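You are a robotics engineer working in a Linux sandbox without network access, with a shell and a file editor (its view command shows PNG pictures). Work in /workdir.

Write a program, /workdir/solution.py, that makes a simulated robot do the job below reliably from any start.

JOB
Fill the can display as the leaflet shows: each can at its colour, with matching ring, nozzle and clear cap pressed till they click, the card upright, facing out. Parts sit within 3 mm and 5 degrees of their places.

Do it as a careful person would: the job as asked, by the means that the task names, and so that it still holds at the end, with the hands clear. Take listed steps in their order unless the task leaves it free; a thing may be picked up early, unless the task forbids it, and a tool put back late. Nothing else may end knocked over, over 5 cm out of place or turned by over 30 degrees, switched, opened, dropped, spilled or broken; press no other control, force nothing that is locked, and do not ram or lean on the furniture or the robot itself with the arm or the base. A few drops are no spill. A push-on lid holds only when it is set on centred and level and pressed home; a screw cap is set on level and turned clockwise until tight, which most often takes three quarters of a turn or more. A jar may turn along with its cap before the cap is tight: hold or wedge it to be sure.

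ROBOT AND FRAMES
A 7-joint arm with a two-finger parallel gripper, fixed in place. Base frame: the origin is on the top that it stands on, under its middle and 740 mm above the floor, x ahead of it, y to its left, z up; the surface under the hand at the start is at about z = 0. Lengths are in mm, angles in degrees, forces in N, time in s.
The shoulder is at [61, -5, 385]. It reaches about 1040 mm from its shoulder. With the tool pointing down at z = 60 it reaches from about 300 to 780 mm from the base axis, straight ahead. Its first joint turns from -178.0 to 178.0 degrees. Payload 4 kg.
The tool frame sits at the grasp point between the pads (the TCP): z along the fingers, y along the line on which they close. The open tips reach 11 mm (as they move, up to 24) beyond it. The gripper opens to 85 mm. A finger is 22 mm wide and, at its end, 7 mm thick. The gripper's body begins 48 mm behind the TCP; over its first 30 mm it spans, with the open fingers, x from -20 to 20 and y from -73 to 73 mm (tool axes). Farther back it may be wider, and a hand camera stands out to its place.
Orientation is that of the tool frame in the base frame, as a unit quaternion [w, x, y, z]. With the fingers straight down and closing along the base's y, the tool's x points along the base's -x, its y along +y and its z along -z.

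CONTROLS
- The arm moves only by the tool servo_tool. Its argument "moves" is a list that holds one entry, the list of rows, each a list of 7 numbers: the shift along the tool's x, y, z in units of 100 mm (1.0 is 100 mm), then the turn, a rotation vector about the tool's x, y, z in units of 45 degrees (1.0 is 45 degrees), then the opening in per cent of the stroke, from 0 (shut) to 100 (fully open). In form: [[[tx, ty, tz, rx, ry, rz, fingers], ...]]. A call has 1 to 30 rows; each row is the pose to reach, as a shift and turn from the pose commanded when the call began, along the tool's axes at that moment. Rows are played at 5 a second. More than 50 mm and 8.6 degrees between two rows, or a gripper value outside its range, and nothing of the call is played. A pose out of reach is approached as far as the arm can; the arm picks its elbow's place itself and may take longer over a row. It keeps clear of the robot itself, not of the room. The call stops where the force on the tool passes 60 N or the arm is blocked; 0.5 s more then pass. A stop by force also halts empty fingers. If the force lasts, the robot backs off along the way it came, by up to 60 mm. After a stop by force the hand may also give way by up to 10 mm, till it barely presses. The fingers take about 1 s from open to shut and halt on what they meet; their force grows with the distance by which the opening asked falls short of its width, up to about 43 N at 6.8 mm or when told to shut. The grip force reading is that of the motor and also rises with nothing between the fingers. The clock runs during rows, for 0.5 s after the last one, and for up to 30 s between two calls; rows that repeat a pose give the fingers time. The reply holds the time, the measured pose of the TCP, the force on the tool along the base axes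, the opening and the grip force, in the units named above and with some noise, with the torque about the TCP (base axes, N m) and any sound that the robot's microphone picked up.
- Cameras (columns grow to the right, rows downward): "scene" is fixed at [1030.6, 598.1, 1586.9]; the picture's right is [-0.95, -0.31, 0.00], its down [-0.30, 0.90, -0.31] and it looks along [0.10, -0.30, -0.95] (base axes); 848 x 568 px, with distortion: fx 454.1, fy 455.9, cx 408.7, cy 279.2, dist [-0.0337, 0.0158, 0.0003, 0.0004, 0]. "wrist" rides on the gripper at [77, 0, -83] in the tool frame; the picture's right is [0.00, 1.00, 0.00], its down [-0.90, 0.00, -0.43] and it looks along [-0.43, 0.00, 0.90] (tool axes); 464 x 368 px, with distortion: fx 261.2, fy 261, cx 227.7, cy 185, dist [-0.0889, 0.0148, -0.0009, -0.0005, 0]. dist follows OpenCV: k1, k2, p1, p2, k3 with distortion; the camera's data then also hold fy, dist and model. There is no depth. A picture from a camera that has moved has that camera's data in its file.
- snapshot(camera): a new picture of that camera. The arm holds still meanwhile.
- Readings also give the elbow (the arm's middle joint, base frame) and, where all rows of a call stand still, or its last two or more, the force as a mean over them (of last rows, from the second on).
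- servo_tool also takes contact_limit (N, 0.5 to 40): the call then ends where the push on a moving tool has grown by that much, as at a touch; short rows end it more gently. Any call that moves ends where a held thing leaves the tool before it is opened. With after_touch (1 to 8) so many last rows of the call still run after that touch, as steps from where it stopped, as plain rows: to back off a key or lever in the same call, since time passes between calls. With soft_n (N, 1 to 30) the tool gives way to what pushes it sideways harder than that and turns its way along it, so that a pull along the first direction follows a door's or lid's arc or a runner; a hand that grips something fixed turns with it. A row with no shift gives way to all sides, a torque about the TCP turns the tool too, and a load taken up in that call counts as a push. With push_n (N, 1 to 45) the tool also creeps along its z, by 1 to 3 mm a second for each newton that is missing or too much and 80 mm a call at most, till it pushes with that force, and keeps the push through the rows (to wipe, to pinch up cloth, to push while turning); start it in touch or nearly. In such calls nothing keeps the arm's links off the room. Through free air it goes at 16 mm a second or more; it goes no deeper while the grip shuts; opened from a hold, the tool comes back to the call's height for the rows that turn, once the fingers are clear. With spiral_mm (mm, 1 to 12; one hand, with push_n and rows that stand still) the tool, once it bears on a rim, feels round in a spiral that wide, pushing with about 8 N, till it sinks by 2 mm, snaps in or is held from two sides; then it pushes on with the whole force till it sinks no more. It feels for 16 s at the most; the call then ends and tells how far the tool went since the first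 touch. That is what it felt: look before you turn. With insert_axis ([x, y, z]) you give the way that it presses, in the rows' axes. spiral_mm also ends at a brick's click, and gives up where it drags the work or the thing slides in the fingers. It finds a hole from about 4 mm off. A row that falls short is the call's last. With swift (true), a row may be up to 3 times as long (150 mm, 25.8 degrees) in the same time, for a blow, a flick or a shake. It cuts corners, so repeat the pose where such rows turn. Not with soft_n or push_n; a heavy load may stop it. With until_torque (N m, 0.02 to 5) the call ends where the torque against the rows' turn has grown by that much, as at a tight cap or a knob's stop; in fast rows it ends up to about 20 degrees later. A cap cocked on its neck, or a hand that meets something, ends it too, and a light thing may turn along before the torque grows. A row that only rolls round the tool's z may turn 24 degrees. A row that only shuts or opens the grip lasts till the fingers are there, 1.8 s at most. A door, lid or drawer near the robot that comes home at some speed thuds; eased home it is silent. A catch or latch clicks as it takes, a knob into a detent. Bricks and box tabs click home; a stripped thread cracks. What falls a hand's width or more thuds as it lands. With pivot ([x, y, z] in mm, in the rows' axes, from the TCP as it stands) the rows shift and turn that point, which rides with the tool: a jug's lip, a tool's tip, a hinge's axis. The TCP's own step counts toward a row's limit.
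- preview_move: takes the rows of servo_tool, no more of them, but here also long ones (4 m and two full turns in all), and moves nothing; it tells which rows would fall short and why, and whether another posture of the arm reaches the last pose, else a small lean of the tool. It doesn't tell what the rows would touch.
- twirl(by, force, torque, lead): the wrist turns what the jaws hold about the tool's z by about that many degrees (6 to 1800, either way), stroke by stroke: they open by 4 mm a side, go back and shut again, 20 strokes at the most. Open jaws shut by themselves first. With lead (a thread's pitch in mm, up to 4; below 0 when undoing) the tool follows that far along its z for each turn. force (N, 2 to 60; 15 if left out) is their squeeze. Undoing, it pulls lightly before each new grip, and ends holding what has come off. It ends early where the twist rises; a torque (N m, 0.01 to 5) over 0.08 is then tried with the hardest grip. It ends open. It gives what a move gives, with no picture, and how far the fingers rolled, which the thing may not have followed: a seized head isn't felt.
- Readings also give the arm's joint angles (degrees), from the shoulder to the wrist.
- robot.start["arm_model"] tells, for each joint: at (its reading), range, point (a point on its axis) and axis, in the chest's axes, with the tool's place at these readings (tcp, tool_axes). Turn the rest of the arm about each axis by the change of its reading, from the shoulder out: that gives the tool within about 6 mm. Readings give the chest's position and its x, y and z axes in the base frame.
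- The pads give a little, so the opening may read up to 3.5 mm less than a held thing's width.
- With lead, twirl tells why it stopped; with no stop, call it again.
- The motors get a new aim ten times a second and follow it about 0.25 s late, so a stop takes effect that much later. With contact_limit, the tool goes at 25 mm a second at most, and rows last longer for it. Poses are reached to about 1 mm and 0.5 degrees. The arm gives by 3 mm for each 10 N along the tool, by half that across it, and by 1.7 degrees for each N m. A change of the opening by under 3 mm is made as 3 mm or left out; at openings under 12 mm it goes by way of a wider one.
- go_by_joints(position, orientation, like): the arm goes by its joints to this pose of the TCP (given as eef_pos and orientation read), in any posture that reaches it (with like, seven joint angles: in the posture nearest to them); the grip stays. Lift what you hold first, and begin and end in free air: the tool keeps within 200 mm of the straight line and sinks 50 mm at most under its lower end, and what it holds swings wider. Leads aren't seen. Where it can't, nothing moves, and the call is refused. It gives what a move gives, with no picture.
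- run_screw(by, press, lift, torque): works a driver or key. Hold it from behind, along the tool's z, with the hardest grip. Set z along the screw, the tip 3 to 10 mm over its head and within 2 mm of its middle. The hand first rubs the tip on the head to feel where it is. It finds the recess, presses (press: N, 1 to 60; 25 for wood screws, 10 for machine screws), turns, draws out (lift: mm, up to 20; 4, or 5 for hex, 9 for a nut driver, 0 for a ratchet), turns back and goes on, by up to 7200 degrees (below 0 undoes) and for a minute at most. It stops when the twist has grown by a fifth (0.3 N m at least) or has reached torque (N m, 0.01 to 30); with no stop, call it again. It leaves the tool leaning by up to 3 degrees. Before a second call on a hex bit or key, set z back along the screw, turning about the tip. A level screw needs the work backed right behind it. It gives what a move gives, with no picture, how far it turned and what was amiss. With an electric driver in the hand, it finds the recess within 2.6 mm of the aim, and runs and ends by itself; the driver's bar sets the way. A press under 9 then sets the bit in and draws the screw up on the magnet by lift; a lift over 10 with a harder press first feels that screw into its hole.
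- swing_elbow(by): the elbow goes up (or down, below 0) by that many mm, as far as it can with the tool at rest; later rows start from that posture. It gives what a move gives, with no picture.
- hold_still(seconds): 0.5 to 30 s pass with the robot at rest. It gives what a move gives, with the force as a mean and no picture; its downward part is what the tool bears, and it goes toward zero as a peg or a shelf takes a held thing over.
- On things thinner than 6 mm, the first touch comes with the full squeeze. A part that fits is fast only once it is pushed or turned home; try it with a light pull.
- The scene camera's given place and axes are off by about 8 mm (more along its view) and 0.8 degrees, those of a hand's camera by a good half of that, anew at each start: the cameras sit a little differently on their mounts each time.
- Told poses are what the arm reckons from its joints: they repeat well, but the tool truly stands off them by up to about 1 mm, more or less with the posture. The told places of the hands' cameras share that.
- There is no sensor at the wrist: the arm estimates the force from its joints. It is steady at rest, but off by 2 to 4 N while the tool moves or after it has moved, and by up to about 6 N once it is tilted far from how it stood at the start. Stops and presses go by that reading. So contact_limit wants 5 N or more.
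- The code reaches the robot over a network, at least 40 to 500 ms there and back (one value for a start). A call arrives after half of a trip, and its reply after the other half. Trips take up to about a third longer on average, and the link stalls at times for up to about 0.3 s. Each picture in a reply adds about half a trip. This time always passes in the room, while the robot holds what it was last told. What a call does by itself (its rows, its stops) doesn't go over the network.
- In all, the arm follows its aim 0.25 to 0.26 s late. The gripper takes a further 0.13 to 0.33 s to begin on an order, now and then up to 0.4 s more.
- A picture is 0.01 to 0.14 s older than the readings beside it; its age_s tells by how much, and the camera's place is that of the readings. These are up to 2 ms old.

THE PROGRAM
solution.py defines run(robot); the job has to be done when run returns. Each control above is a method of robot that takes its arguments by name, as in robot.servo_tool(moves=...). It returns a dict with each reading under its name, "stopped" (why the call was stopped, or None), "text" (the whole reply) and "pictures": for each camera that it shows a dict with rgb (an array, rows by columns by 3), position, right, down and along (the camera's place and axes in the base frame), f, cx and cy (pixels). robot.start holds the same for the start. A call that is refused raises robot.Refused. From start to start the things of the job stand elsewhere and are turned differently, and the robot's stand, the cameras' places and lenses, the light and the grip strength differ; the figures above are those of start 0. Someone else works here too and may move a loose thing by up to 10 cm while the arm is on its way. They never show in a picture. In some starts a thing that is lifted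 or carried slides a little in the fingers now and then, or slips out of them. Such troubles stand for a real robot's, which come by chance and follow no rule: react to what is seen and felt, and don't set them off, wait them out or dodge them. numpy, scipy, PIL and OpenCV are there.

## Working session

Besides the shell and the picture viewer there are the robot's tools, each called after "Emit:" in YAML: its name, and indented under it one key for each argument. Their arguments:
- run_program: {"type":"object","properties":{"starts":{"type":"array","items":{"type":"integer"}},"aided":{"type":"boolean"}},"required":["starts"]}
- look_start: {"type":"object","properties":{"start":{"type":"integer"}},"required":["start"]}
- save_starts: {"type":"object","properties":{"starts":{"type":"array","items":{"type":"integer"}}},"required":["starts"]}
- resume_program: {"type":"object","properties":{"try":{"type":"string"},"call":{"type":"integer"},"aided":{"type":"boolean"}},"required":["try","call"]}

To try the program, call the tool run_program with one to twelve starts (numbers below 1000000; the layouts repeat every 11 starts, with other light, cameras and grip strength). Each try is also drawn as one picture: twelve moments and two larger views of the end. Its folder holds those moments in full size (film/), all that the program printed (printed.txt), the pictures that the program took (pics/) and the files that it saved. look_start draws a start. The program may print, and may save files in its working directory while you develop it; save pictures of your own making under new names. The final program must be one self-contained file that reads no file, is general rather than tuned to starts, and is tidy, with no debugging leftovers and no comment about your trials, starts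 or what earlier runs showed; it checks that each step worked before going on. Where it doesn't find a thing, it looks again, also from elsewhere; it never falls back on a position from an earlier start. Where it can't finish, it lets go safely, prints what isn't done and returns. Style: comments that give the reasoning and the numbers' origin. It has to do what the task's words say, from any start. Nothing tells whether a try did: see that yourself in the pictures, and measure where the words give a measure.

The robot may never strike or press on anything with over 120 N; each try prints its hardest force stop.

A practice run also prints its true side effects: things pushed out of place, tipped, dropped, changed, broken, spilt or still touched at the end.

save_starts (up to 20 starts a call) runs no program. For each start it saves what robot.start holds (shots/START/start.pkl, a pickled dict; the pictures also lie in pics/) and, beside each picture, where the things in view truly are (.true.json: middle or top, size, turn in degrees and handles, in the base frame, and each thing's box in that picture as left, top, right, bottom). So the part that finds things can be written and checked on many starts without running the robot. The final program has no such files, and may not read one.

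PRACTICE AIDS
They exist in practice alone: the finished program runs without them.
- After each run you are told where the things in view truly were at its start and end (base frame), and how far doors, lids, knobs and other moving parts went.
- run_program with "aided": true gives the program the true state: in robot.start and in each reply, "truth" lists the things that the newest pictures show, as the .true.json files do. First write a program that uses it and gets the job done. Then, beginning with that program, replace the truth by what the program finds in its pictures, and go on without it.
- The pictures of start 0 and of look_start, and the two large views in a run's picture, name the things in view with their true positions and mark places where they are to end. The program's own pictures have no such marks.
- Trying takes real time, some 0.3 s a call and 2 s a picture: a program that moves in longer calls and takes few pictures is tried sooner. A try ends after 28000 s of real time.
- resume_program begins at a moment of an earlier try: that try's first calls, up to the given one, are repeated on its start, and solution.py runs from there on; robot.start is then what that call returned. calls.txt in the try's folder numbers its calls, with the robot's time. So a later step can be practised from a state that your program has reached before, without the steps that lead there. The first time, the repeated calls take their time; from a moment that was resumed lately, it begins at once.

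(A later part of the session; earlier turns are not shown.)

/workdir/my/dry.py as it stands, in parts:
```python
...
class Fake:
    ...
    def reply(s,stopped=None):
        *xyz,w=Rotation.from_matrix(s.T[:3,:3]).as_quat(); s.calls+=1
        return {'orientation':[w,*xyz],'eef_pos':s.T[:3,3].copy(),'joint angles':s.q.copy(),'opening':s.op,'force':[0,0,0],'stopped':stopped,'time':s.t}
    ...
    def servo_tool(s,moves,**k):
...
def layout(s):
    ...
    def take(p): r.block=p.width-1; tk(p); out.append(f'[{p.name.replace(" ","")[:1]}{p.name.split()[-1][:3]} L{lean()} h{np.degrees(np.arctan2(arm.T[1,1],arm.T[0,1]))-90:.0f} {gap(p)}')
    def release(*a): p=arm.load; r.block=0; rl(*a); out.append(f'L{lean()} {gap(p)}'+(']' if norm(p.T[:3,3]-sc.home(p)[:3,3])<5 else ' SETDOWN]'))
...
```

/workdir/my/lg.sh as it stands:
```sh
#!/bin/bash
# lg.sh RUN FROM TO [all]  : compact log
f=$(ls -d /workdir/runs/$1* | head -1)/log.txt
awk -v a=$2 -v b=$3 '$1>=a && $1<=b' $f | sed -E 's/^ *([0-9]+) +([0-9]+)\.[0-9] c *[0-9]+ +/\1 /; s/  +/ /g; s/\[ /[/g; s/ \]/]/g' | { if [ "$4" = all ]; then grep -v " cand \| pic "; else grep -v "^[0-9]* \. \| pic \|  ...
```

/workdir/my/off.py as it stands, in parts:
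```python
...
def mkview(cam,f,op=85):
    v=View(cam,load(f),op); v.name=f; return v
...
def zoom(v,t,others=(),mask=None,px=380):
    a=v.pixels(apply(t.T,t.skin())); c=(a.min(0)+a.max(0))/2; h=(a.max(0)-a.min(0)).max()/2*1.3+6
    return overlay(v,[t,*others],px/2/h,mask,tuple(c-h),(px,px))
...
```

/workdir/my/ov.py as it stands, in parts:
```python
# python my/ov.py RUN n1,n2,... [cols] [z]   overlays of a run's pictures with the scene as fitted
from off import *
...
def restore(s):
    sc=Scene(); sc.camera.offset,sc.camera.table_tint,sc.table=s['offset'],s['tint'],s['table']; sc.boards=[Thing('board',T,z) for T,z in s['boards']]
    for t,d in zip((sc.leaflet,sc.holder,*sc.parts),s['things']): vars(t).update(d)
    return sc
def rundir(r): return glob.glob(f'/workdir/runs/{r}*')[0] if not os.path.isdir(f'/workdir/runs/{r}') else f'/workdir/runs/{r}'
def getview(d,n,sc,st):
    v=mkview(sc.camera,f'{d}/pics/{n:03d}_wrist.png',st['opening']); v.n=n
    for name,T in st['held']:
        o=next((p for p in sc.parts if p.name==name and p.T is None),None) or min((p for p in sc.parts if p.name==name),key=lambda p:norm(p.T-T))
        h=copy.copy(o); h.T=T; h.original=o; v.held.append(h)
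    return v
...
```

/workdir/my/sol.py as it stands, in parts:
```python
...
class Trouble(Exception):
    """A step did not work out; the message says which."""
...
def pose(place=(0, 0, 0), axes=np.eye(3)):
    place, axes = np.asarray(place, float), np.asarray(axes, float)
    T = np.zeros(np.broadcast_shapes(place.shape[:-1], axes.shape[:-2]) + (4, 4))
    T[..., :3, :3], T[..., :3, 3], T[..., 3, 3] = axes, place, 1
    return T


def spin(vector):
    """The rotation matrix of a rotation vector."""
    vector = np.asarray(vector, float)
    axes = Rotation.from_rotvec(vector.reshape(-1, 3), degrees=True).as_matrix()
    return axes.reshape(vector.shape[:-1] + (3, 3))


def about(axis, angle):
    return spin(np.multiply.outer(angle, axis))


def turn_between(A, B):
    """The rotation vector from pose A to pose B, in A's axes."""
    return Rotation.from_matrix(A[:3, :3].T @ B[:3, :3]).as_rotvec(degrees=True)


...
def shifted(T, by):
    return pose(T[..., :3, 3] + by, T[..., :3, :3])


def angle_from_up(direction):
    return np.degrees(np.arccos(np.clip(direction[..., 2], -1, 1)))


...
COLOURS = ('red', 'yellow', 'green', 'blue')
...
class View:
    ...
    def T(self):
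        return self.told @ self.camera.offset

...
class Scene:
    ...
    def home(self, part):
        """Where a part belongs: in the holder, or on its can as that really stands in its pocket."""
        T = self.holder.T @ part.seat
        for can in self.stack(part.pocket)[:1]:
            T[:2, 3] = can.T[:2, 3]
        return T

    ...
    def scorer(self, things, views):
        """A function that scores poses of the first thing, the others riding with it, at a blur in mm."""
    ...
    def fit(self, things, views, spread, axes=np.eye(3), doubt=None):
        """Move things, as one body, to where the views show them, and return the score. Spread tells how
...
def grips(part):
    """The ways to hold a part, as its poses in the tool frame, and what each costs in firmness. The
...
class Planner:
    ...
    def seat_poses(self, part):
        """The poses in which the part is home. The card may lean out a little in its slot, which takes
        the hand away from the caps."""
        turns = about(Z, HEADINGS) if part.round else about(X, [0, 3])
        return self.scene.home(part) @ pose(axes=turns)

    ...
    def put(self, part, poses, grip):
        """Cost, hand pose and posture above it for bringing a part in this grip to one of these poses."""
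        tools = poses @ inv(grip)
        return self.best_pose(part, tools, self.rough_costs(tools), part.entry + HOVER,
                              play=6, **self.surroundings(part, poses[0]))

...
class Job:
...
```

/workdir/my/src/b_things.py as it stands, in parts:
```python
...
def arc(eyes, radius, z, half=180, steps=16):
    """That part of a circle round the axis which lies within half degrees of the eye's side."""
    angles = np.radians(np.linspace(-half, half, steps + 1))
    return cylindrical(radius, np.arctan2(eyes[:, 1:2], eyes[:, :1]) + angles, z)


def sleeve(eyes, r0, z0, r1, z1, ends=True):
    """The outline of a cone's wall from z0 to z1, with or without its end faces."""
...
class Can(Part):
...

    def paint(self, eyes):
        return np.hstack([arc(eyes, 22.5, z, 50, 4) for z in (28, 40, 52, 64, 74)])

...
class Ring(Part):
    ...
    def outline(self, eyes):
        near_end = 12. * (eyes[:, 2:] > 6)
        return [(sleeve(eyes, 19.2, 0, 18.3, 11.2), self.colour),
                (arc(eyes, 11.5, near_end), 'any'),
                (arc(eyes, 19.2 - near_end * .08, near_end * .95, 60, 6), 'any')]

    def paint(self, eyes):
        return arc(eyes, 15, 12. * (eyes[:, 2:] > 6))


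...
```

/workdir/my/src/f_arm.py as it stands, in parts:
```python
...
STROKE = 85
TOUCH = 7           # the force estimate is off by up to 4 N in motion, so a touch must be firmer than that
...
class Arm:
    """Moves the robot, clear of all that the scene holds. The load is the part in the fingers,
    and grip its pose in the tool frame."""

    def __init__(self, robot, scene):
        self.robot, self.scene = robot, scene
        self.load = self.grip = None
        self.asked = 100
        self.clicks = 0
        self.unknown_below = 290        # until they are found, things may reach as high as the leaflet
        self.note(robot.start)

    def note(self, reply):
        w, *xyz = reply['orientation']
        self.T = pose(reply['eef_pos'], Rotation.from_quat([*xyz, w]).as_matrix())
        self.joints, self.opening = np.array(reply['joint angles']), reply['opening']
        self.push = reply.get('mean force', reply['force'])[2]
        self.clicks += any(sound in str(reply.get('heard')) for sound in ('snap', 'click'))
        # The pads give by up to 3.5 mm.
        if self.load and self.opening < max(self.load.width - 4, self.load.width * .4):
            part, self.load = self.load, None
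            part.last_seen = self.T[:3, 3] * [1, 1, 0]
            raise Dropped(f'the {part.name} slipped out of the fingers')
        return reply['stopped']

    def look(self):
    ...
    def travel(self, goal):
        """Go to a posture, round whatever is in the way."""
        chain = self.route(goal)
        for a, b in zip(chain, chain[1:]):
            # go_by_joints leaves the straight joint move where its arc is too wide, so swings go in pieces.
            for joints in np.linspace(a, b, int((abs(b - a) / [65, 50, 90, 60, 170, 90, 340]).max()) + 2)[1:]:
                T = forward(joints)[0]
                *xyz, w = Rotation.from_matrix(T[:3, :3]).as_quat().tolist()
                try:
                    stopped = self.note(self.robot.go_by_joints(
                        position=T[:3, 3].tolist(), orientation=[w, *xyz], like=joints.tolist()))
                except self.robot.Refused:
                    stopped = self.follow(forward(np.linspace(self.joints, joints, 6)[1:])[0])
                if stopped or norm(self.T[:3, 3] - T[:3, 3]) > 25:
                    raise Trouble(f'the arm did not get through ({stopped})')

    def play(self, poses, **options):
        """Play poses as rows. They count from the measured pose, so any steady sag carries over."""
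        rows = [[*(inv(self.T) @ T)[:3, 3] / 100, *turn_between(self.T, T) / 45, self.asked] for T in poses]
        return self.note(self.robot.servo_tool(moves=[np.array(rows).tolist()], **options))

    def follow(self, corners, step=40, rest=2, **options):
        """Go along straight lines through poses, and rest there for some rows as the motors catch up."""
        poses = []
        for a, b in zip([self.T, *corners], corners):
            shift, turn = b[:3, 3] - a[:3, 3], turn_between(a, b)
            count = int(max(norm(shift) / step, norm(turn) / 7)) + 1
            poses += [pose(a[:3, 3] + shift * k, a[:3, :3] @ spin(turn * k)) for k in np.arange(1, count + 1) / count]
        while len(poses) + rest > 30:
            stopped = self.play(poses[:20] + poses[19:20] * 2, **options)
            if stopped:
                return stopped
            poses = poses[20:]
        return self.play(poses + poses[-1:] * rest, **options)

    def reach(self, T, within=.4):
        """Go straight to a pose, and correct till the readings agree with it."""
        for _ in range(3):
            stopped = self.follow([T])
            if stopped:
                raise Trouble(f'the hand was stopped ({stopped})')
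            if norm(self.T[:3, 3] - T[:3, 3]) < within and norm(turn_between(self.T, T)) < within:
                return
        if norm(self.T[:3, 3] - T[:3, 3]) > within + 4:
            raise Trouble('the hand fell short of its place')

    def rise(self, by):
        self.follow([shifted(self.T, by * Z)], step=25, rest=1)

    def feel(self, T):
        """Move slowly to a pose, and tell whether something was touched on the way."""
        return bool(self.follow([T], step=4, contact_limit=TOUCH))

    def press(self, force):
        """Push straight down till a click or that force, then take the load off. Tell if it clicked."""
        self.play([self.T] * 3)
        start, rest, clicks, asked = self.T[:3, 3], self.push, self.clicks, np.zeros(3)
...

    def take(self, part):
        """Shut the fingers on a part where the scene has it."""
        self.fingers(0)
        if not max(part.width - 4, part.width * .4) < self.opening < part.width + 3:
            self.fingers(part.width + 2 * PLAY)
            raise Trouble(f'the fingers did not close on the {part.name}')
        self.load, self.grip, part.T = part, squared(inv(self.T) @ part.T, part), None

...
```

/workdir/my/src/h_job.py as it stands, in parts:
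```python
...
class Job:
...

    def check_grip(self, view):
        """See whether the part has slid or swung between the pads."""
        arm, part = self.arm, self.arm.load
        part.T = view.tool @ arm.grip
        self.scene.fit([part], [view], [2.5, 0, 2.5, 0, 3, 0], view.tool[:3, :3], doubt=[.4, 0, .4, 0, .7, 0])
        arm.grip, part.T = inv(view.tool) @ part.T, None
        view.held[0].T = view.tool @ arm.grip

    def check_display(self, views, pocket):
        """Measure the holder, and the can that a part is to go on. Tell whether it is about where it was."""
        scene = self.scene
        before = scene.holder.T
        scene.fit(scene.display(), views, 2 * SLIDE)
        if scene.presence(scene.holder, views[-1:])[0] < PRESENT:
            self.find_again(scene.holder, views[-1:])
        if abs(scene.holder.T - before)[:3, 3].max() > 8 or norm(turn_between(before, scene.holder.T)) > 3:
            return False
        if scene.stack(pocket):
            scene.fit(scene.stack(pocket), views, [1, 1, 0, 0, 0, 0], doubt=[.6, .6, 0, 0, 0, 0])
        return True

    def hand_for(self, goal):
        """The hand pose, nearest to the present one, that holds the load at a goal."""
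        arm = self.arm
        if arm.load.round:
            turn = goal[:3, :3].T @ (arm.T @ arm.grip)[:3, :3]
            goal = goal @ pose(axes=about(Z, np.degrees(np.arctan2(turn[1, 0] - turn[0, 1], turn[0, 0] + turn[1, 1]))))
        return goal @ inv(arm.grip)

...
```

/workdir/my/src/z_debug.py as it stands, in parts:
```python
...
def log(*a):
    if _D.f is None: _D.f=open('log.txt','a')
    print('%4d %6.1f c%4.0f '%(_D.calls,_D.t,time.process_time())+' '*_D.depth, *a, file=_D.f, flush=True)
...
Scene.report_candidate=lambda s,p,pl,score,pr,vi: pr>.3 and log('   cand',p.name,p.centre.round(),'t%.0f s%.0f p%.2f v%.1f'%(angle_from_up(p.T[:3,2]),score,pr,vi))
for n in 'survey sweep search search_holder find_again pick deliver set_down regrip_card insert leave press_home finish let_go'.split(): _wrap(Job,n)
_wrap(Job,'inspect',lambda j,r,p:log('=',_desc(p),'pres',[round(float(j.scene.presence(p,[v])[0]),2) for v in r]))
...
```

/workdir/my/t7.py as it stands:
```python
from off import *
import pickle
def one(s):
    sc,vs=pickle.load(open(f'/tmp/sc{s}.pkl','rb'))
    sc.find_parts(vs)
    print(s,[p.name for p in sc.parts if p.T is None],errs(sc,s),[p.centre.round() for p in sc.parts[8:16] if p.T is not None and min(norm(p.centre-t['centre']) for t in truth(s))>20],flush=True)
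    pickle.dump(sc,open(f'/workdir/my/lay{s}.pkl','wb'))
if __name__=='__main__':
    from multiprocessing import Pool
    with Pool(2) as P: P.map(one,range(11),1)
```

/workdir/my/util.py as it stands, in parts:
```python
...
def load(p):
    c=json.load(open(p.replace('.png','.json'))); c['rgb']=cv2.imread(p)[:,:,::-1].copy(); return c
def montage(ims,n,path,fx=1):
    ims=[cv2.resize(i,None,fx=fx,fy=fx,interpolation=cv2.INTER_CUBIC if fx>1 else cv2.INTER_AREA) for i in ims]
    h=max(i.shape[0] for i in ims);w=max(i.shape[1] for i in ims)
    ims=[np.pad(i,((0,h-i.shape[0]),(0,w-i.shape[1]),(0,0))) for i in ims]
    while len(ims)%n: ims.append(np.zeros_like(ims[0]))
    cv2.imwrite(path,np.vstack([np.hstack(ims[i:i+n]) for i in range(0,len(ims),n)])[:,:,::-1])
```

```bash
cd /workdir; sed -E 's/  +/ /g; s/ 85\.[0-9]$//' runs/013_start0/log.txt
```

```text
go [0.3 0. 0.3] [ 0.08 0.24 -0.18]
zero [0.3 0. 0.4] [ 0.08 0.24 -0.18]
zero [0.2 0. 0.4] [ 0.08 0.24 -0.18]
zero [0.2 0. 0.4] [ 0.08 0.24 -0.18]
hold [0.3 0. 0.4] [ 0.08 0.24 -0.18]
down [ 0.4 0.1 -0.3] [ 0.08 0.24 -0.18]
 up [-0.3 -0.3 0.2] [ 0.08 0.24 -0.18]
down [ 0.1 -0.1 -0.3] [ 0.08 0.24 -0.18]
 up [ 0.3 -0.3 -0.4] [ 0.08 0.24 -0.18]
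down [ 0.3 -0.2 0.1] [ 0.08 0.24 -0.18]
 up [ 0.1 -0.2 0. ] [ 0.08 0.24 -0.18]
down [ 0.6 -0.3 0.2] [ 0.08 0.24 -0.18]
 up [ 0.3 -0.3 0. ] [ 0.08 0.24 -0.18]
[1, 0, 0] [ 0.3 -0.2 -0.4] [ 0.08 0.24 -0.18]
[1, 0, 0] [ 0.3 0.2 -0.5] [ 0.08 0.24 -0.18]
[-1, 0, 0] [ 0. -0.1 -0.2] [ 0.08 0.24 -0.18]
[0, 1, 0] [-0.2 -0.1 -0.4] [ 0.08 0.24 -0.18]
[0, 1, 0] [0.1 0.3 0. ] [ 0.08 0.24 -0.18]
[0, -2, 0] [-0.2 -0.1 0.1] [ 0.08 0.24 -0.18]
slow [ 0.2 0. -0.1] [ 0.08 0.24 -0.18]
long rest [ 0.2 -0.1 -0.3] [ 0.08 0.24 -0.18]
go [-0.4 0.2 -0.1] [ 0.06 -0.1 -0.1 ]
zero [-0.1 -0.1 -0.2] [ 0.1 0.06 -0.25]
zero [-0.1 -0.1 -0.2] [ 0.1 0.06 -0.25]
zero [-0.1 -0.1 -0.2] [ 0.1 0.06 -0.25]
hold [-0.1 -0.1 -0.2] [ 0.1 0.06 -0.25]
down [ 0. -0.2 0.2] [ 0.1 0.06 -0.25]
 up [-0.2 0.1 -0.4] [ 0.1 0.06 -0.25]
down [ 0.1 0.1 -0.2] [ 0.1 0.06 -0.25]
 up [-0.3 0. 0. ] [ 0.16 -0.04 -0.25]
down [ 0. 0.5 -0.2] [ 0.1 0.06 -0.25]
 up [ 0.2 0.5 -0.2] [ 0.16 -0.04 -0.25]
down [-0.1 0.3 0.1] [ 0.1 0.06 -0.25]
 up [-0.4 0.2 -0.4] [ 0.16 -0.04 -0.25]
[1, 0, 0] [ 0.4 -0.4 -0.2] [ 0.1 0.06 -0.25]
[1, 0, 0] [ 0.3 -0.2 -0.1] [ 0.1 0.06 -0.25]
[-1, 0, 0] [ 0.3 -0.2 0.1] [ 0.1 0.06 -0.25]
[0, 1, 0] [-0.1 -0.4 -0.1] [ 0.1 0.06 -0.25]
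[0, 1, 0] [-0.4 -0.5 -0.3] [ 0.1 0.06 -0.25]
[0, -2, 0] [ 0.3 0.4 -0.3] [ 0.1 0.06 -0.25]
slow [ 0.3 0.8 -0.1] [ 0.1 0.06 -0.25]
long rest [-0.2 0. -0.2] [ 0.1 0.06 -0.25]
go [ 0.3 -0.6 -0.2] [ 0.16 0.1 -0.11]
zero [ 0. -0.3 0. ] [ 0.13 -0.01 0. ]
zero [ 0. -0.3 0. ] [ 0.13 -0.01 0. ]
zero [ 0. -0.3 0. ] [ 0.13 -0.01 0. ]
hold [ 0. -0.3 0. ] [ 0.13 -0.01 0. ]
down [ 0. -0.4 -0.2] [ 0.13 -0.01 0. ]
 up [ 0.4 -0.1 -0.1] [ 0.13 -0.01 0. ]
down [ 0.3 -0.2 0.1] [ 0.13 -0.01 0. ]
 up [-0.1 -0.1 -0.1] [ 0.13 -0.01 0. ]
down [-0.1 0. -0.1] [ 0.13 -0.01 0. ]
 up [-0.5 0. -0.4] [ 0.13 -0.01 0. ]
down [-0.1 0.1 -0.1] [ 0.13 -0.01 0. ]
 up [-0.5 0. 0.1] [ 0.13 -0.01 0. ]
[1, 0, 0] [-0.6 0.4 -0.1] [ 0.13 -0.01 0. ]
[1, 0, 0] [-0.2 -0.3 -0.1] [ 0.13 -0.01 0. ]
[-1, 0, 0] [-0.2 -0.1 -0.3] [ 0.13 -0.01 0. ]
[0, 1, 0] [-0.6 -0.3 -0.1] [ 0.13 -0.01 0. ]
[0, 1, 0] [ 0.3 0.1 -0.4] [ 0.13 -0.01 0. ]
[0, -2, 0] [ 0. -0.1 -0.3] [ 0.13 -0.01 0. ]
slow [0.1 0. 0.1] [ 0.13 -0.01 0. ]
long rest [-0.5 0. 0.4] [ 0.13 -0.01 0. ]
80 68.4
60 51.2
50 42.4
40 34.4
30 25.2
20 17.2
14 12.0
10 8.4
5 5.2
0 0.0
```

```bash
cd /workdir; grep -m2 "stopped in row" runs/012_start0/log.txt | cut -c90-500; python - <<'EOF'
p='my/ov.py'; s=open(p).read()
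s=s.replace("""    v=mkview(sc.camera,f'{d}/pics/{n:03d}_wrist.png',st['opening']); v.n=n""","""    v=mkview(sc.camera,picfile(d,n),st['opening']); v.n=n""")
s=s.replace("def getview(","""def picfile(d,n):
    ns=[int(l.split()[0]) for l in open(d+'/log.txt') if ' pic ' in l]
    fs=sorted(glob.glob(d+'/pics/*wrist.png'),key=lambda f:int(os.path.basename(f).split('_')[0]))
    return fs[-len(ns):][ns.index(n)]
def getview(""")
open(p,'w').write(s)
EOF
python my/ov.py 012 63,93,100,185,187,208 3
```

```text
  stopped in row 9: the force on the tool changed by as much as was asked; the commanded pose now lies on the row's line, as far along as the tool got 
  stopped in row 5: the force on the tool changed by as much as was asked; the commanded pose now lies on the row's line, as far along as the tool got 
```

View /workdir/my/a.png

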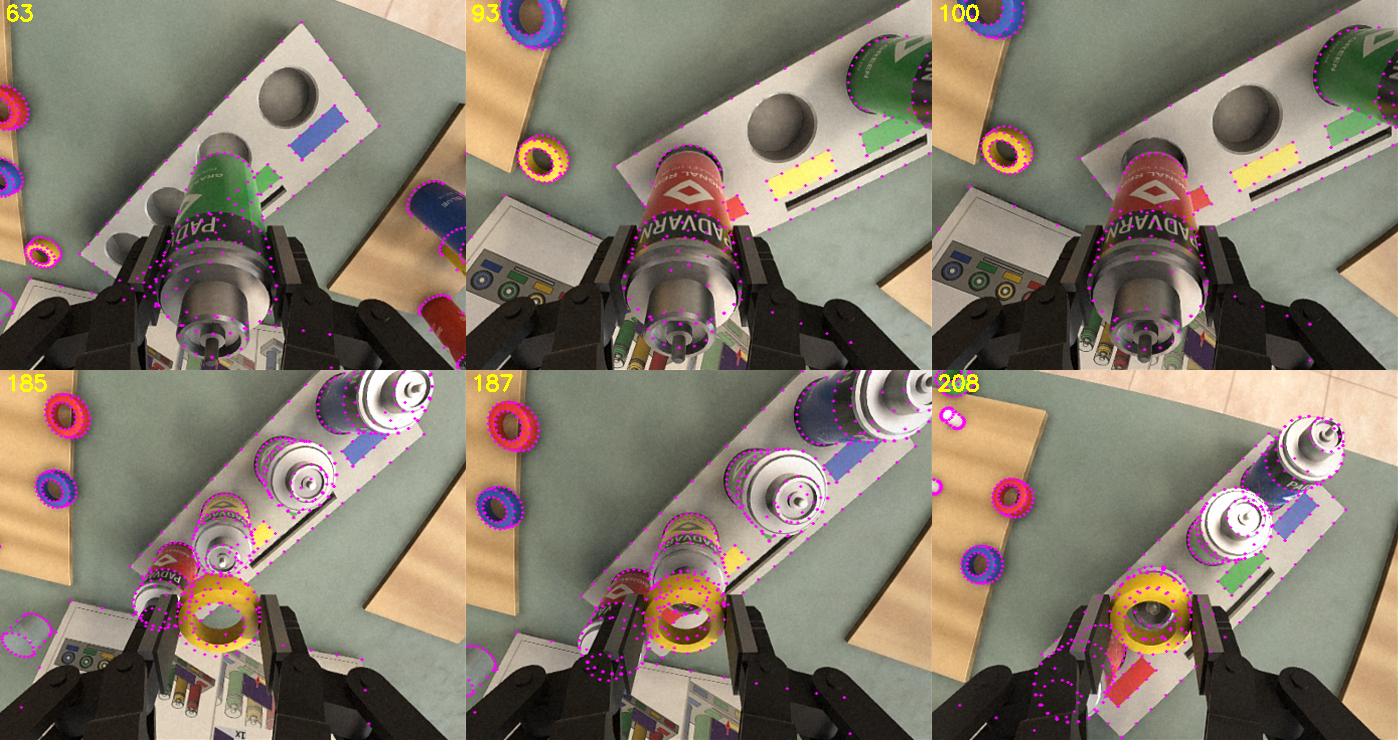

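```bash
cd /workdir/my
python - <<'EOF'
p='src/b_things.py'; s=open(p).read()
a=s.index("        near_end = 12. * (eyes[:, 2:] > 6)"); b=s.index("    def paint(self, eyes):\n        return arc(eyes, 15")
s=s[:a]+'''        above = eyes[:, 2:] > 6
        # One sees through a lens, between the near arc of the bore's near end and the far arc of its far end.
        slant = np.hypot(eyes[:, :1], eyes[:, 1:2]) / (abs(eyes[:, 2:] - 6) + 1e-9)
        half = np.degrees(np.arccos(np.minimum(slant * 12 / 23, 1))) * np.where(above, -1, 1)
        return [(sleeve(eyes, 19.2, 0, 18.3, 11.2), self.colour),
                (arc(eyes, 11.5, 12. * above, half, 6), self.colour),
                (arc(-eyes, 11.5, 12. * ~above, half, 6), self.colour),
                (arc(eyes, 19.2 - above, 11.4 * above, 60, 6), 'any')]

'''+s[b:]
s=s.replace("    angles = np.radians(np.linspace(-half, half, steps + 1))\n","    angles = np.radians(half * np.linspace(-1, 1, steps + 1))\n")
open(p,'w').write(s)

p='src/f_arm.py'; s=open(p).read()
s=s.replace('''    """Moves the robot, clear of all that the scene holds. The load is the part in the fingers,
    and grip its pose in the tool frame."""''','''    """Moves the robot, clear of all that the scene holds. T is the tool's measured pose and aim the
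    commanded one; the load is the part in the fingers, and grip its pose in the tool frame."""''')
s=s.replace('''    def note(self, reply):
        w, *xyz = reply['orientation']
        self.T = pose(reply['eef_pos'], Rotation.from_quat([*xyz, w]).as_matrix())
''','''    def note(self, reply, aim=None):
        w, *xyz = reply['orientation']
        self.T = pose(reply['eef_pos'], Rotation.from_quat([*xyz, w]).as_matrix())
        self.aim = self.T if aim is None or reply.get('stopped') else aim
''').replace("        return reply['stopped']\n","        return reply.get('stopped')\n")
s=s.replace("like=joints.tolist()))\n","like=joints.tolist()), T)\n")
a=s.index("    def play(self"); b=s.index("    def take(self, part):")
s=s[:a]+'''    def play(self, poses, **options):
        rows = [[*(inv(self.aim) @ T)[:3, 3] / 100, *turn_between(self.aim, T) / 45, self.asked] for T in poses]
        return self.note(self.robot.servo_tool(moves=[np.array(rows).tolist()], **options), poses[-1])

    def follow(self, corners, step=40, rest=1, **options):
        """Go along straight lines through poses, and rest there for some rows as the motors catch up."""
        poses = []
        for a, b in zip([self.aim, *corners], corners):
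            shift, turn = b[:3, 3] - a[:3, 3], turn_between(a, b)
            count = int(max(norm(shift) / step, norm(turn) / 7)) + 1
            poses += [pose(a[:3, 3] + shift * k, a[:3, :3] @ spin(turn * k)) for k in np.arange(1, count + 1) / count]
        while len(poses) + rest > 30:
            stopped = self.play(poses[:20], **options)
            if stopped:
                return stopped
            poses = poses[20:]
        return self.play(poses + poses[-1:] * rest, **options)

    def reach(self, T):
        """Go straight to a pose. Each new aim is missed by up to 0.5 mm along each axis, at random,
        so only a larger miss is worth correcting."""
        for _ in range(3):
            stopped = self.follow([T], step=25, rest=2)
            if stopped:
                raise Trouble(f'the hand was stopped ({stopped})')
            if abs(self.T - T)[:3, 3].max() < 1 and norm(turn_between(self.T, T)) < 1:
                return
            self.aim = self.T
        if norm((self.T - T)[:3, 3]) > 4:
            raise Trouble('the hand fell short of its place')

    def rise(self, by):
        self.follow([shifted(self.aim, by * Z)], step=25)

    def feel(self, T):
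        """Move slowly to a pose, and tell whether something was touched on the way."""
        start = self.aim
        touched = bool(self.follow([T], step=4, rest=2, contact_limit=TOUCH))
        if touched:
            # The aim stays on the line, as far along as the tool got.
            way = (T - start)[:3, 3]
            self.aim = pose(start[:3, 3] + way * (way @ (self.T - start)[:3, 3]) / (way @ way), T[:3, :3])
        return touched

    def press(self, force):
        """Push straight down till a click or that force, then take the load off. Tell if it clicked."""
        clicks = self.clicks
        self.play([self.aim] * 3)
        start, rest = self.aim, self.push
        while self.clicks == clicks and self.push - rest < force and self.aim[2, 3] > start[2, 3] - 30:
            # The arm gives 1 mm for 1.7 N, and partly sideways, which would drag the light holder along.
            sideways = (.7 * (start - self.T)[:2, 3]).clip(-1, 1)
            if self.play([shifted(self.aim, [*sideways, -2.5])] * 3):
                break
        self.play([shifted(start, (self.T - start)[2, 3] * Z)] * 3)
        return self.clicks > clicks

    def fingers(self, opening):
        self.asked = min(100 * opening / STROKE, 100)
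        self.play([self.aim] * 2)

'''+s[b:]
open(p,'w').write(s)

import re
p='src/h_job.py'; s=open(p).read()
s=re.sub(r"(arm\.reach\(.*), (1\.5|1|\.3)\)\n",r"\1)\n",s)
s=s.replace("turn = goal[:3, :3].T @ (arm.T @ arm.grip)[:3, :3]","turn = goal[:3, :3].T @ (arm.aim @ arm.grip)[:3, :3]")
a=s.index("    def check_grip("); b=s.index("    def check_display(")
s=s[:a]+'''    def check_grip(self, view):
        """See whether the part has slid or swung between the pads. One picture tells these apart
        poorly, so the simplest explanation is taken that fits nearly as well as any."""
        arm, part = self.arm, self.arm.load
        held = view.tool @ arm.grip
        axes = view.tool[:3, :3] @ about(Y, np.degrees(np.arctan2(*view.tool[2, [0, 2]])))      # z is up
        poses = [held]
        for spread in ([0, 0, 3, 0, 0, 0], [2, 0, 3, 0, 0, 0], [2, 0, 3, 0, 3, 0]):
            part.T = held
            self.scene.fit([part], [view], spread, axes)
            poses.append(part.T)
        part.T = held
        scores = self.scene.scorer([part], [view])(np.array(poses), 1)
        self.report_grip(poses, scores, view)
        view.held[0].T, part.T = poses[(scores * [1.2, 1.1, 1.05, 1]).argmax()], None
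        arm.grip = inv(view.tool) @ view.held[0].T

    def report_grip(self, *a):
        pass

'''+s[b:]
open(p,'w').write(s)

p='src/z_debug.py'; s=open(p).read()
s=s.replace("for n in 'survey sweep","""Job.report_grip=lambda j,P,sc,v: log('gripfit',' | '.join('%s p%.0f s%.0f'%((inv(P[0])@T)[[0,2],3],turn_between(P[0],T)[1],s) for T,s in zip(P,sc)))
for n in 'survey sweep""")
open(p,'w').write(s)
EOF
grep -n "reach(" src/h_job.py; python t7.py
```

```text
155:            arm.reach(shifted(part.T @ relative, (top - tool[2, 3]) * Z))
160:            arm.reach(part.T @ relative)
242:        arm.reach(shifted(self.hand_for(goal), 12 * Z))
259:        arm.reach(card.T @ relative)
261:        arm.reach(card.T @ relative)
269:            arm.reach(shifted(self.hand_for(scene.home(part) @ in_holder), lift))
278:            arm.reach(shifted(tool, lift))
312:        arm.reach(shifted(tool, 30 * Z))
313:        arm.reach(shifted(tool, 12 * Z))
0 [] ['red ring [-0.8  1.  -0.9] dt20 dy0', 'yellow ring [-0.9  2.2  1.9] dt7 dy0', 'blue ring [-0.9  0.9  0.3] dt10 dy0'] [array([373., 413.,  16.]), array([245., 374.,  20.])]
1 [] [] [array([363., 166.,  16.]), array([276.,  98.,  19.])]
2 [] ['card [ 0.5 -2.9 -0.5] dt0 dy0', 'cap [ 1.2  1.1 -2.6] dt6 dy0'] [array([388., 138.,  16.]), array([243.,  86.,  20.])]
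3 [] ['red ring [ 1.   2.2 -0.7] dt13 dy0', 'yellow ring [-0.2  6.6  0.8] dt21 dy0', 'cap [ 1.1  1.4 -0.1] dt7 dy0', 'cap [ 1.6  1.6 -0.2] dt7 dy0', 'blue ring [ 1.4  0.5 -0.2] dt14 dy0'] [array([175., 329.,  16.]), array([160., 203.,  19.])]
4 [] ['red ring [-0.3 -1.6  0.7] dt7 dy0', 'yellow ring [-1.1 -0.3 -5.3] dt20 dy0', 'cap [ 2.1 -3.4  1.1] dt7 dy0', 'green ring [ 0.3 -1.1 -0.8] dt16 dy0'] [array([233., 287.,  16.]), array([205., 162.,  20.])]
5 [] ['yellow ring [-0.9  0.4 -3.8] dt18 dy0', 'green ring [-1.5 -0.5 -0.3] dt-5 dy0'] [array([323., 135.,   7.]), array([243., 146.,  20.])]
6 ['nozzle', 'nozzle', 'nozzle', 'cap', 'cap', 'cap'] ['red ring [-0.3  1.4 -2.3] dt25 dy0', 'cap [ 217.2 -172.4    2.3] dt73 dy0', 'yellow ring [ 1.  -1.6  0.1] dt21 dy0', 'nozzle [77.1  1.3  0. ] dt0 dy0', 'cap [130.2 -97.4  -5.7] dt73 dy0', 'green ring [-0.9  1.5 -3. ] dt-2 dy0', 'nozzle [154.1   1.3   0. ] dt0 dy0', 'cap [ 57.2 -94.4  -5.7] dt73 dy0', 'blue ring [-0.1  0.2 -0.3] dt16 dy0'] [array([509., 589.,  22.])]
7 [] ['red ring [ 0.1  0.8 -2.4] dt26 dy0', 'cap [ 41.4 -64.8   7.5] dt0 dy0', 'yellow ring [ 0.8 -0.8 -0.5] dt21 dy0', 'green ring [-0.   0.2 -1.4] dt20 dy0', 'blue ring [-0.4  0.2 -0.7] dt20 dy0'] [array([266., 700.,  15.]), array([118., 642.,  19.]), array([398., -58.,  20.])]
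8 [] ['red ring [-0.3  0.7 -2.4] dt15 dy0', 'cap [ 2.2 -1.3  1.7] dt9 dy0', 'yellow ring [-2.5  2.6 -2.6] dt-6 dy0'] [array([363., 167.,  16.]), array([259., 125.,  20.])]
9 [] ['red ring [ 0.2 -1.  -1.3] dt8 dy0', 'yellow ring [-0.   0.1 -3.1] dt13 dy0', 'green ring [-0.2 -1.3  0.2] dt-8 dy0'] [array([280., 204.,  16.]), array([218., 173.,  21.])]
10 ['yellow can'] ['yellow can MISSING', 'red ring [ 1.   0.1 -2.6] dt18 dy0', 'cap [ 0.8  0.6 -1.5] dt7 dy0', 'yellow ring [ 0.4  0.3 -4.7] dt17 dy0', 'cap [ 0.4  0.6 -1.3] dt7 dy0', 'blue ring [ 0.1 -0.6 -0.6] dt13 dy0'] [array([661., 281.,  16.]), array([529., 334.,  19.])]
```

```bash
cd /workdir/my; cat > t8.py <<'EOF'
from ov import *
d=rundir('012'); S=pickle.load(open(d+'/states.pkl','rb')); ims=[]
for n in (167,170,174,177,33,37,185,187):
    if n not in S: n=min(S,key=lambda k:abs(k-n))
    st=S[n]; sc=restore(S[177]); v=getview(d,n,sc,dict(st,held=[])); p=sc.parts[5]
    if n>180: p.T=v.tool@pose([-.5,0,25.6],about(Y,180))
    ims.append(zoom(v,p,px=350))
montage(ims,4,'a.png')
EOF
python t8.py
```

```text
(no output)
```

View /workdir/my/a.png

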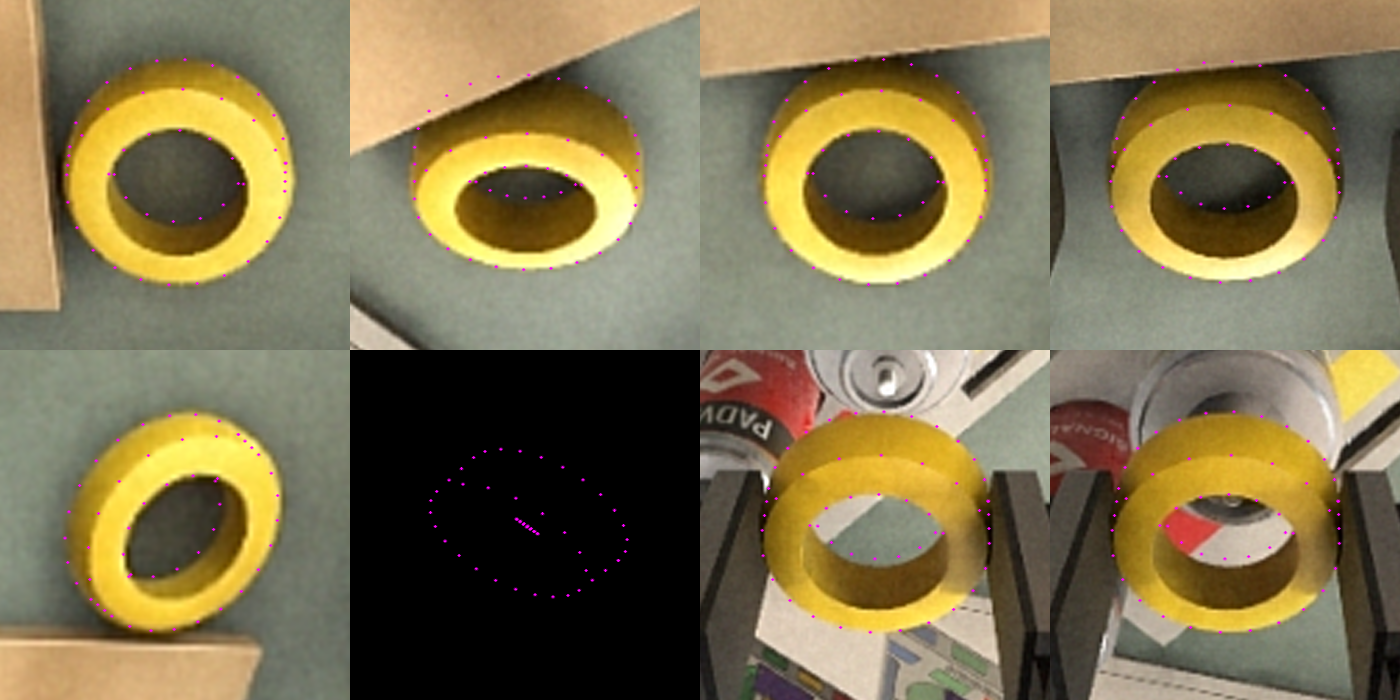

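```bash
cd /workdir/my; python - <<'EOF'
p='src/b_things.py'; s=open(p).read()
a=s.index("        above = eyes[:, 2:] > 6"); b=s.index("    def paint(self, eyes):\n        return arc(eyes, 15")
s=s[:a]+'''        above = eyes[:, 2:] > 6
        # Of the bore's far end, an arc shows through its near end: the shorter, the more slanting the view.
        slant = np.hypot(eyes[:, :1], eyes[:, 1:2]) / (abs(eyes[:, 2:] - 6) + 1e-9)
        half = np.degrees(np.arccos(np.minimum(slant * 12 / 23, 1))) * np.where(above, -.8, .8)
        return [(sleeve(eyes, 19.2, 0, 18.3, 11.2), self.colour),
                (arc(eyes, 11.5, 12. * above), 'any'),
                (arc(-eyes, 12.4, 12. * ~above, half, 4), self.colour),
                (arc(eyes, 19.2 - above, 11.4 * above, 60, 6), 'any')]

'''+s[b:]
open(p,'w').write(s)
EOF
cat > t9.py <<'EOF'
from ov import *
d=rundir('012'); S=pickle.load(open(d+'/states.pkl','rb'))
class A: pass
def test(ns,ref,idx,grip):
  for n in ns:
    sc=restore(S[n]); v=getview(d,n,sc,S[n]); j=Job.__new__(Job); j.scene=sc; j.arm=A(); j.arm.load=sc.parts[idx]; j.arm.grip=grip; v.held[0].original=j.arm.load
    j.report_grip=lambda P,s,v: print(n,' | '.join('%s p%.0f s%.0f'%((inv(P[0])@T)[[0,2],3],turn_between(P[0],T)[1],s) for T,s in zip(P,s)))
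    j.check_grip(v)
test((185,187,194,201,208),0,5,pose([-.5,0,25.6],about(Y,180)))
test((63,65),0,2,pose([.5,0,91.2],about(Y,180)))
test((91,93,100),0,0,pose([-.3,0,91.6],about(Y,180)))
test((127,129),0,1,pose([-.2,0,90.9],about(Y,180)))
test((155,157),0,3,pose([.2,0,91.4],about(Y,180)))
EOF
python t9.py;  python t7.py | grep -o "[a-z]* ring [^']*" | awk '{print $(NF-1)}' | tr '\n' ' '
```

```text
185 [0. 0.] p0 s593 | [-0. -0.] p0 s593 | [ 1.  -1.8] p0 s598 | [ 5.1 -6.7] p-27 s606
187 [0. 0.] p0 s997 | [-0.   0.5] p0 s999 | [-1.   1.8] p0 s992 | [ 2.  -1.1] p-7 s979
194 [-0.  0.] p0 s920 | [-0.8  1.6] p0 s919 | [-1.2  1.9] p-0 s921 | [ 1.2 -1.5] p-23 s890
201 [0. 0.] p0 s915 | [-1.1  2. ] p0 s918 | [-2.   2.8] p0 s920 | [ 1.7 -0.9] p-15 s847
208 [0. 0.] p0 s869 | [-1.8  3.2] p0 s885 | [-1.3  2.8] p-0 s882 | [ 1.4 -1.1] p-25 s913
63 [0. 0.] p0 s455 | [0.  1.5] p0 s514 | [ 2.2 -1.6] p0 s535 | [ 2.5 -1.6] p-0 s536
65 [0. 0.] p0 s535 | [-0.   1.6] p0 s651 | [-0.   1.7] p0 s654 | [1.5 2.7] p-1 s682
91 [-0.  0.] p0 s469 | [-0.  -0.6] p0 s468 | [ 0.6 -1.5] p-0 s471 | [0.4 0.3] p-1 s470
93 [-0.  0.] p0 s513 | [ 0.  -0.5] p0 s519 | [ 1.1 -2.1] p-0 s520 | [-3.5 -7.1] p4 s541
100 [0. 0.] p0 s451 | [-0.  -0.7] p0 s460 | [ 1.5 -2.9] p0 s468 | [1.1 0.3] p-1 s469
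127 [0. 0.] p0 s551 | [ 0.  -1.7] p0 s590 | [ 1.8 -4.2] p0 s604 | [0.4 0.2] p-1 s591
129 [-0. -0.] p0 s529 | [ 0.  -1.7] p-0 s549 | [ 2.3 -5. ] p0 s575 | [ 1.5 -0.9] p-1 s565
155 [0. 0.] p0 s673 | [ 0.  -0.3] p0 s670 | [-1.3  1.2] p0 s690 | [-0.   1.4] p-1 s700
157 [0. 0.] p0 s692 | [ 0.  -0.5] p0 s695 | [-0.3 -0.2] p0 s701 | [ 0.3 -0.3] p-0 s698
dt11 dt7 dt6 dt11 dt24 dt8 dt12 dt8 dt8 dt13 dt-7 dt10 dt9 dt13 dt5 dt-15 dt14 dt6 dt13 
```

```bash
cd /workdir/my; sed -i "s/' '.join(out),'\\\\n',b.getvalue()\[:700\]/' '.join(out)[:900],'\\\\n',b.getvalue()[:300]/" dry.py; cat > t10.py <<'EOF'
from dry import *
for s in range(11):
    r=Fake(); j=Job(r); sc=layout(s); vars(j.scene).update(vars(sc)); sc=j.scene; arm=j.arm; arm.unknown_below=0
    for i,p in enumerate(sc.parts[:-1]):
        p.pocket=COLOURS[i%4]; p.T=sc.home(p); p.seated=True
    card=sc.card; held,f=grips(card); out=[]
    for i in np.argsort(f):
        for fc in (0,180):
            g=held[i]@pose(axes=about(Z,fc)); c=j.planner.put(card,j.planner.seat_poses(card),g)
            if np.isfinite(c[0]): out.append('%.1f:%s p%.0f f%d'%(c[0]+f[i],g[[0,2],3],angle_from_up(-g[:3,2]),fc))
    print(s,len(held),len(out),sorted(out,key=lambda o:float(o.split(':')[0]))[:6])
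EOF
python t10.py
```

```text
0 344 8 ['2.2:[ 0.  76.9] p0 f180', '2.3:[ 0.  79.4] p0 f180', '2.6:[ 0.  73.4] p0 f180', '2.9:[ 0.  81.4] p0 f180', '3.2:[ 0.  76.9] p0 f0', '3.3:[ 0.  79.4] p0 f0']
1 344 8 ['2.3:[ 0.  76.9] p0 f0', '2.4:[ 0.  76.9] p0 f180', '2.4:[ 0.  79.4] p0 f0', '2.5:[ 0.  79.4] p0 f180', '2.7:[ 0.  73.4] p0 f0', '2.8:[ 0.  73.4] p0 f180']
2 344 8 ['2.2:[ 0.  76.9] p0 f180', '2.3:[ 0.  79.4] p0 f180', '2.6:[ 0.  73.4] p0 f180', '2.8:[ 0.  81.4] p0 f180', '4.1:[ 0.  76.9] p0 f0', '4.2:[ 0.  79.4] p0 f0']
3 344 8 ['2.2:[ 0.  76.9] p0 f0', '2.3:[ 0.  79.4] p0 f0', '2.6:[ 0.  73.4] p0 f0', '2.9:[ 0.  76.9] p0 f180', '2.9:[ 0.  81.4] p0 f0', '3.0:[ 0.  79.4] p0 f180']
4 344 8 ['2.3:[ 0.  76.9] p0 f0', '2.4:[ 0.  79.4] p0 f0', '2.5:[ 0.  76.9] p0 f180', '2.5:[ 0.  79.4] p0 f180', '2.6:[ 0.  73.4] p0 f0', '2.8:[ 0.  73.4] p0 f180']
5 344 4 ['2.2:[ 0.  76.9] p0 f180', '2.2:[ 0.  79.4] p0 f180', '2.5:[ 0.  73.4] p0 f180', '2.8:[ 0.  81.4] p0 f180']
6 344 8 ['2.3:[ 0.  76.9] p0 f0', '2.4:[ 0.  79.4] p0 f0', '2.5:[ 0.  76.9] p0 f180', '2.6:[ 0.  73.4] p0 f0', '2.6:[ 0.  79.4] p0 f180', '2.9:[ 0.  73.4] p0 f180']
7 344 8 ['2.2:[ 0.  76.9] p0 f180', '2.3:[ 0.  79.4] p0 f180', '2.6:[ 0.  73.4] p0 f180', '2.9:[ 0.  81.4] p0 f180', '3.1:[ 0.  76.9] p0 f0', '3.2:[ 0.  79.4] p0 f0']
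8 344 8 ['2.3:[ 0.  76.9] p0 f0', '2.4:[ 0.  76.9] p0 f180', '2.4:[ 0.  79.4] p0 f0', '2.5:[ 0.  79.4] p0 f180', '2.7:[ 0.  73.4] p0 f0', '2.8:[ 0.  73.4] p0 f180']
9 344 4 ['2.2:[ 0.  76.9] p0 f0', '2.3:[ 0.  79.4] p0 f0', '2.5:[ 0.  73.4] p0 f0', '2.8:[ 0.  81.4] p0 f0']
10 344 8 ['2.3:[ 0.  76.9] p0 f0', '2.4:[ 0.  79.4] p0 f0', '2.5:[ 0.  76.9] p0 f180', '2.6:[ 0.  79.4] p0 f180', '2.7:[ 0.  73.4] p0 f0', '2.8:[ 0.  73.4] p0 f180']
```

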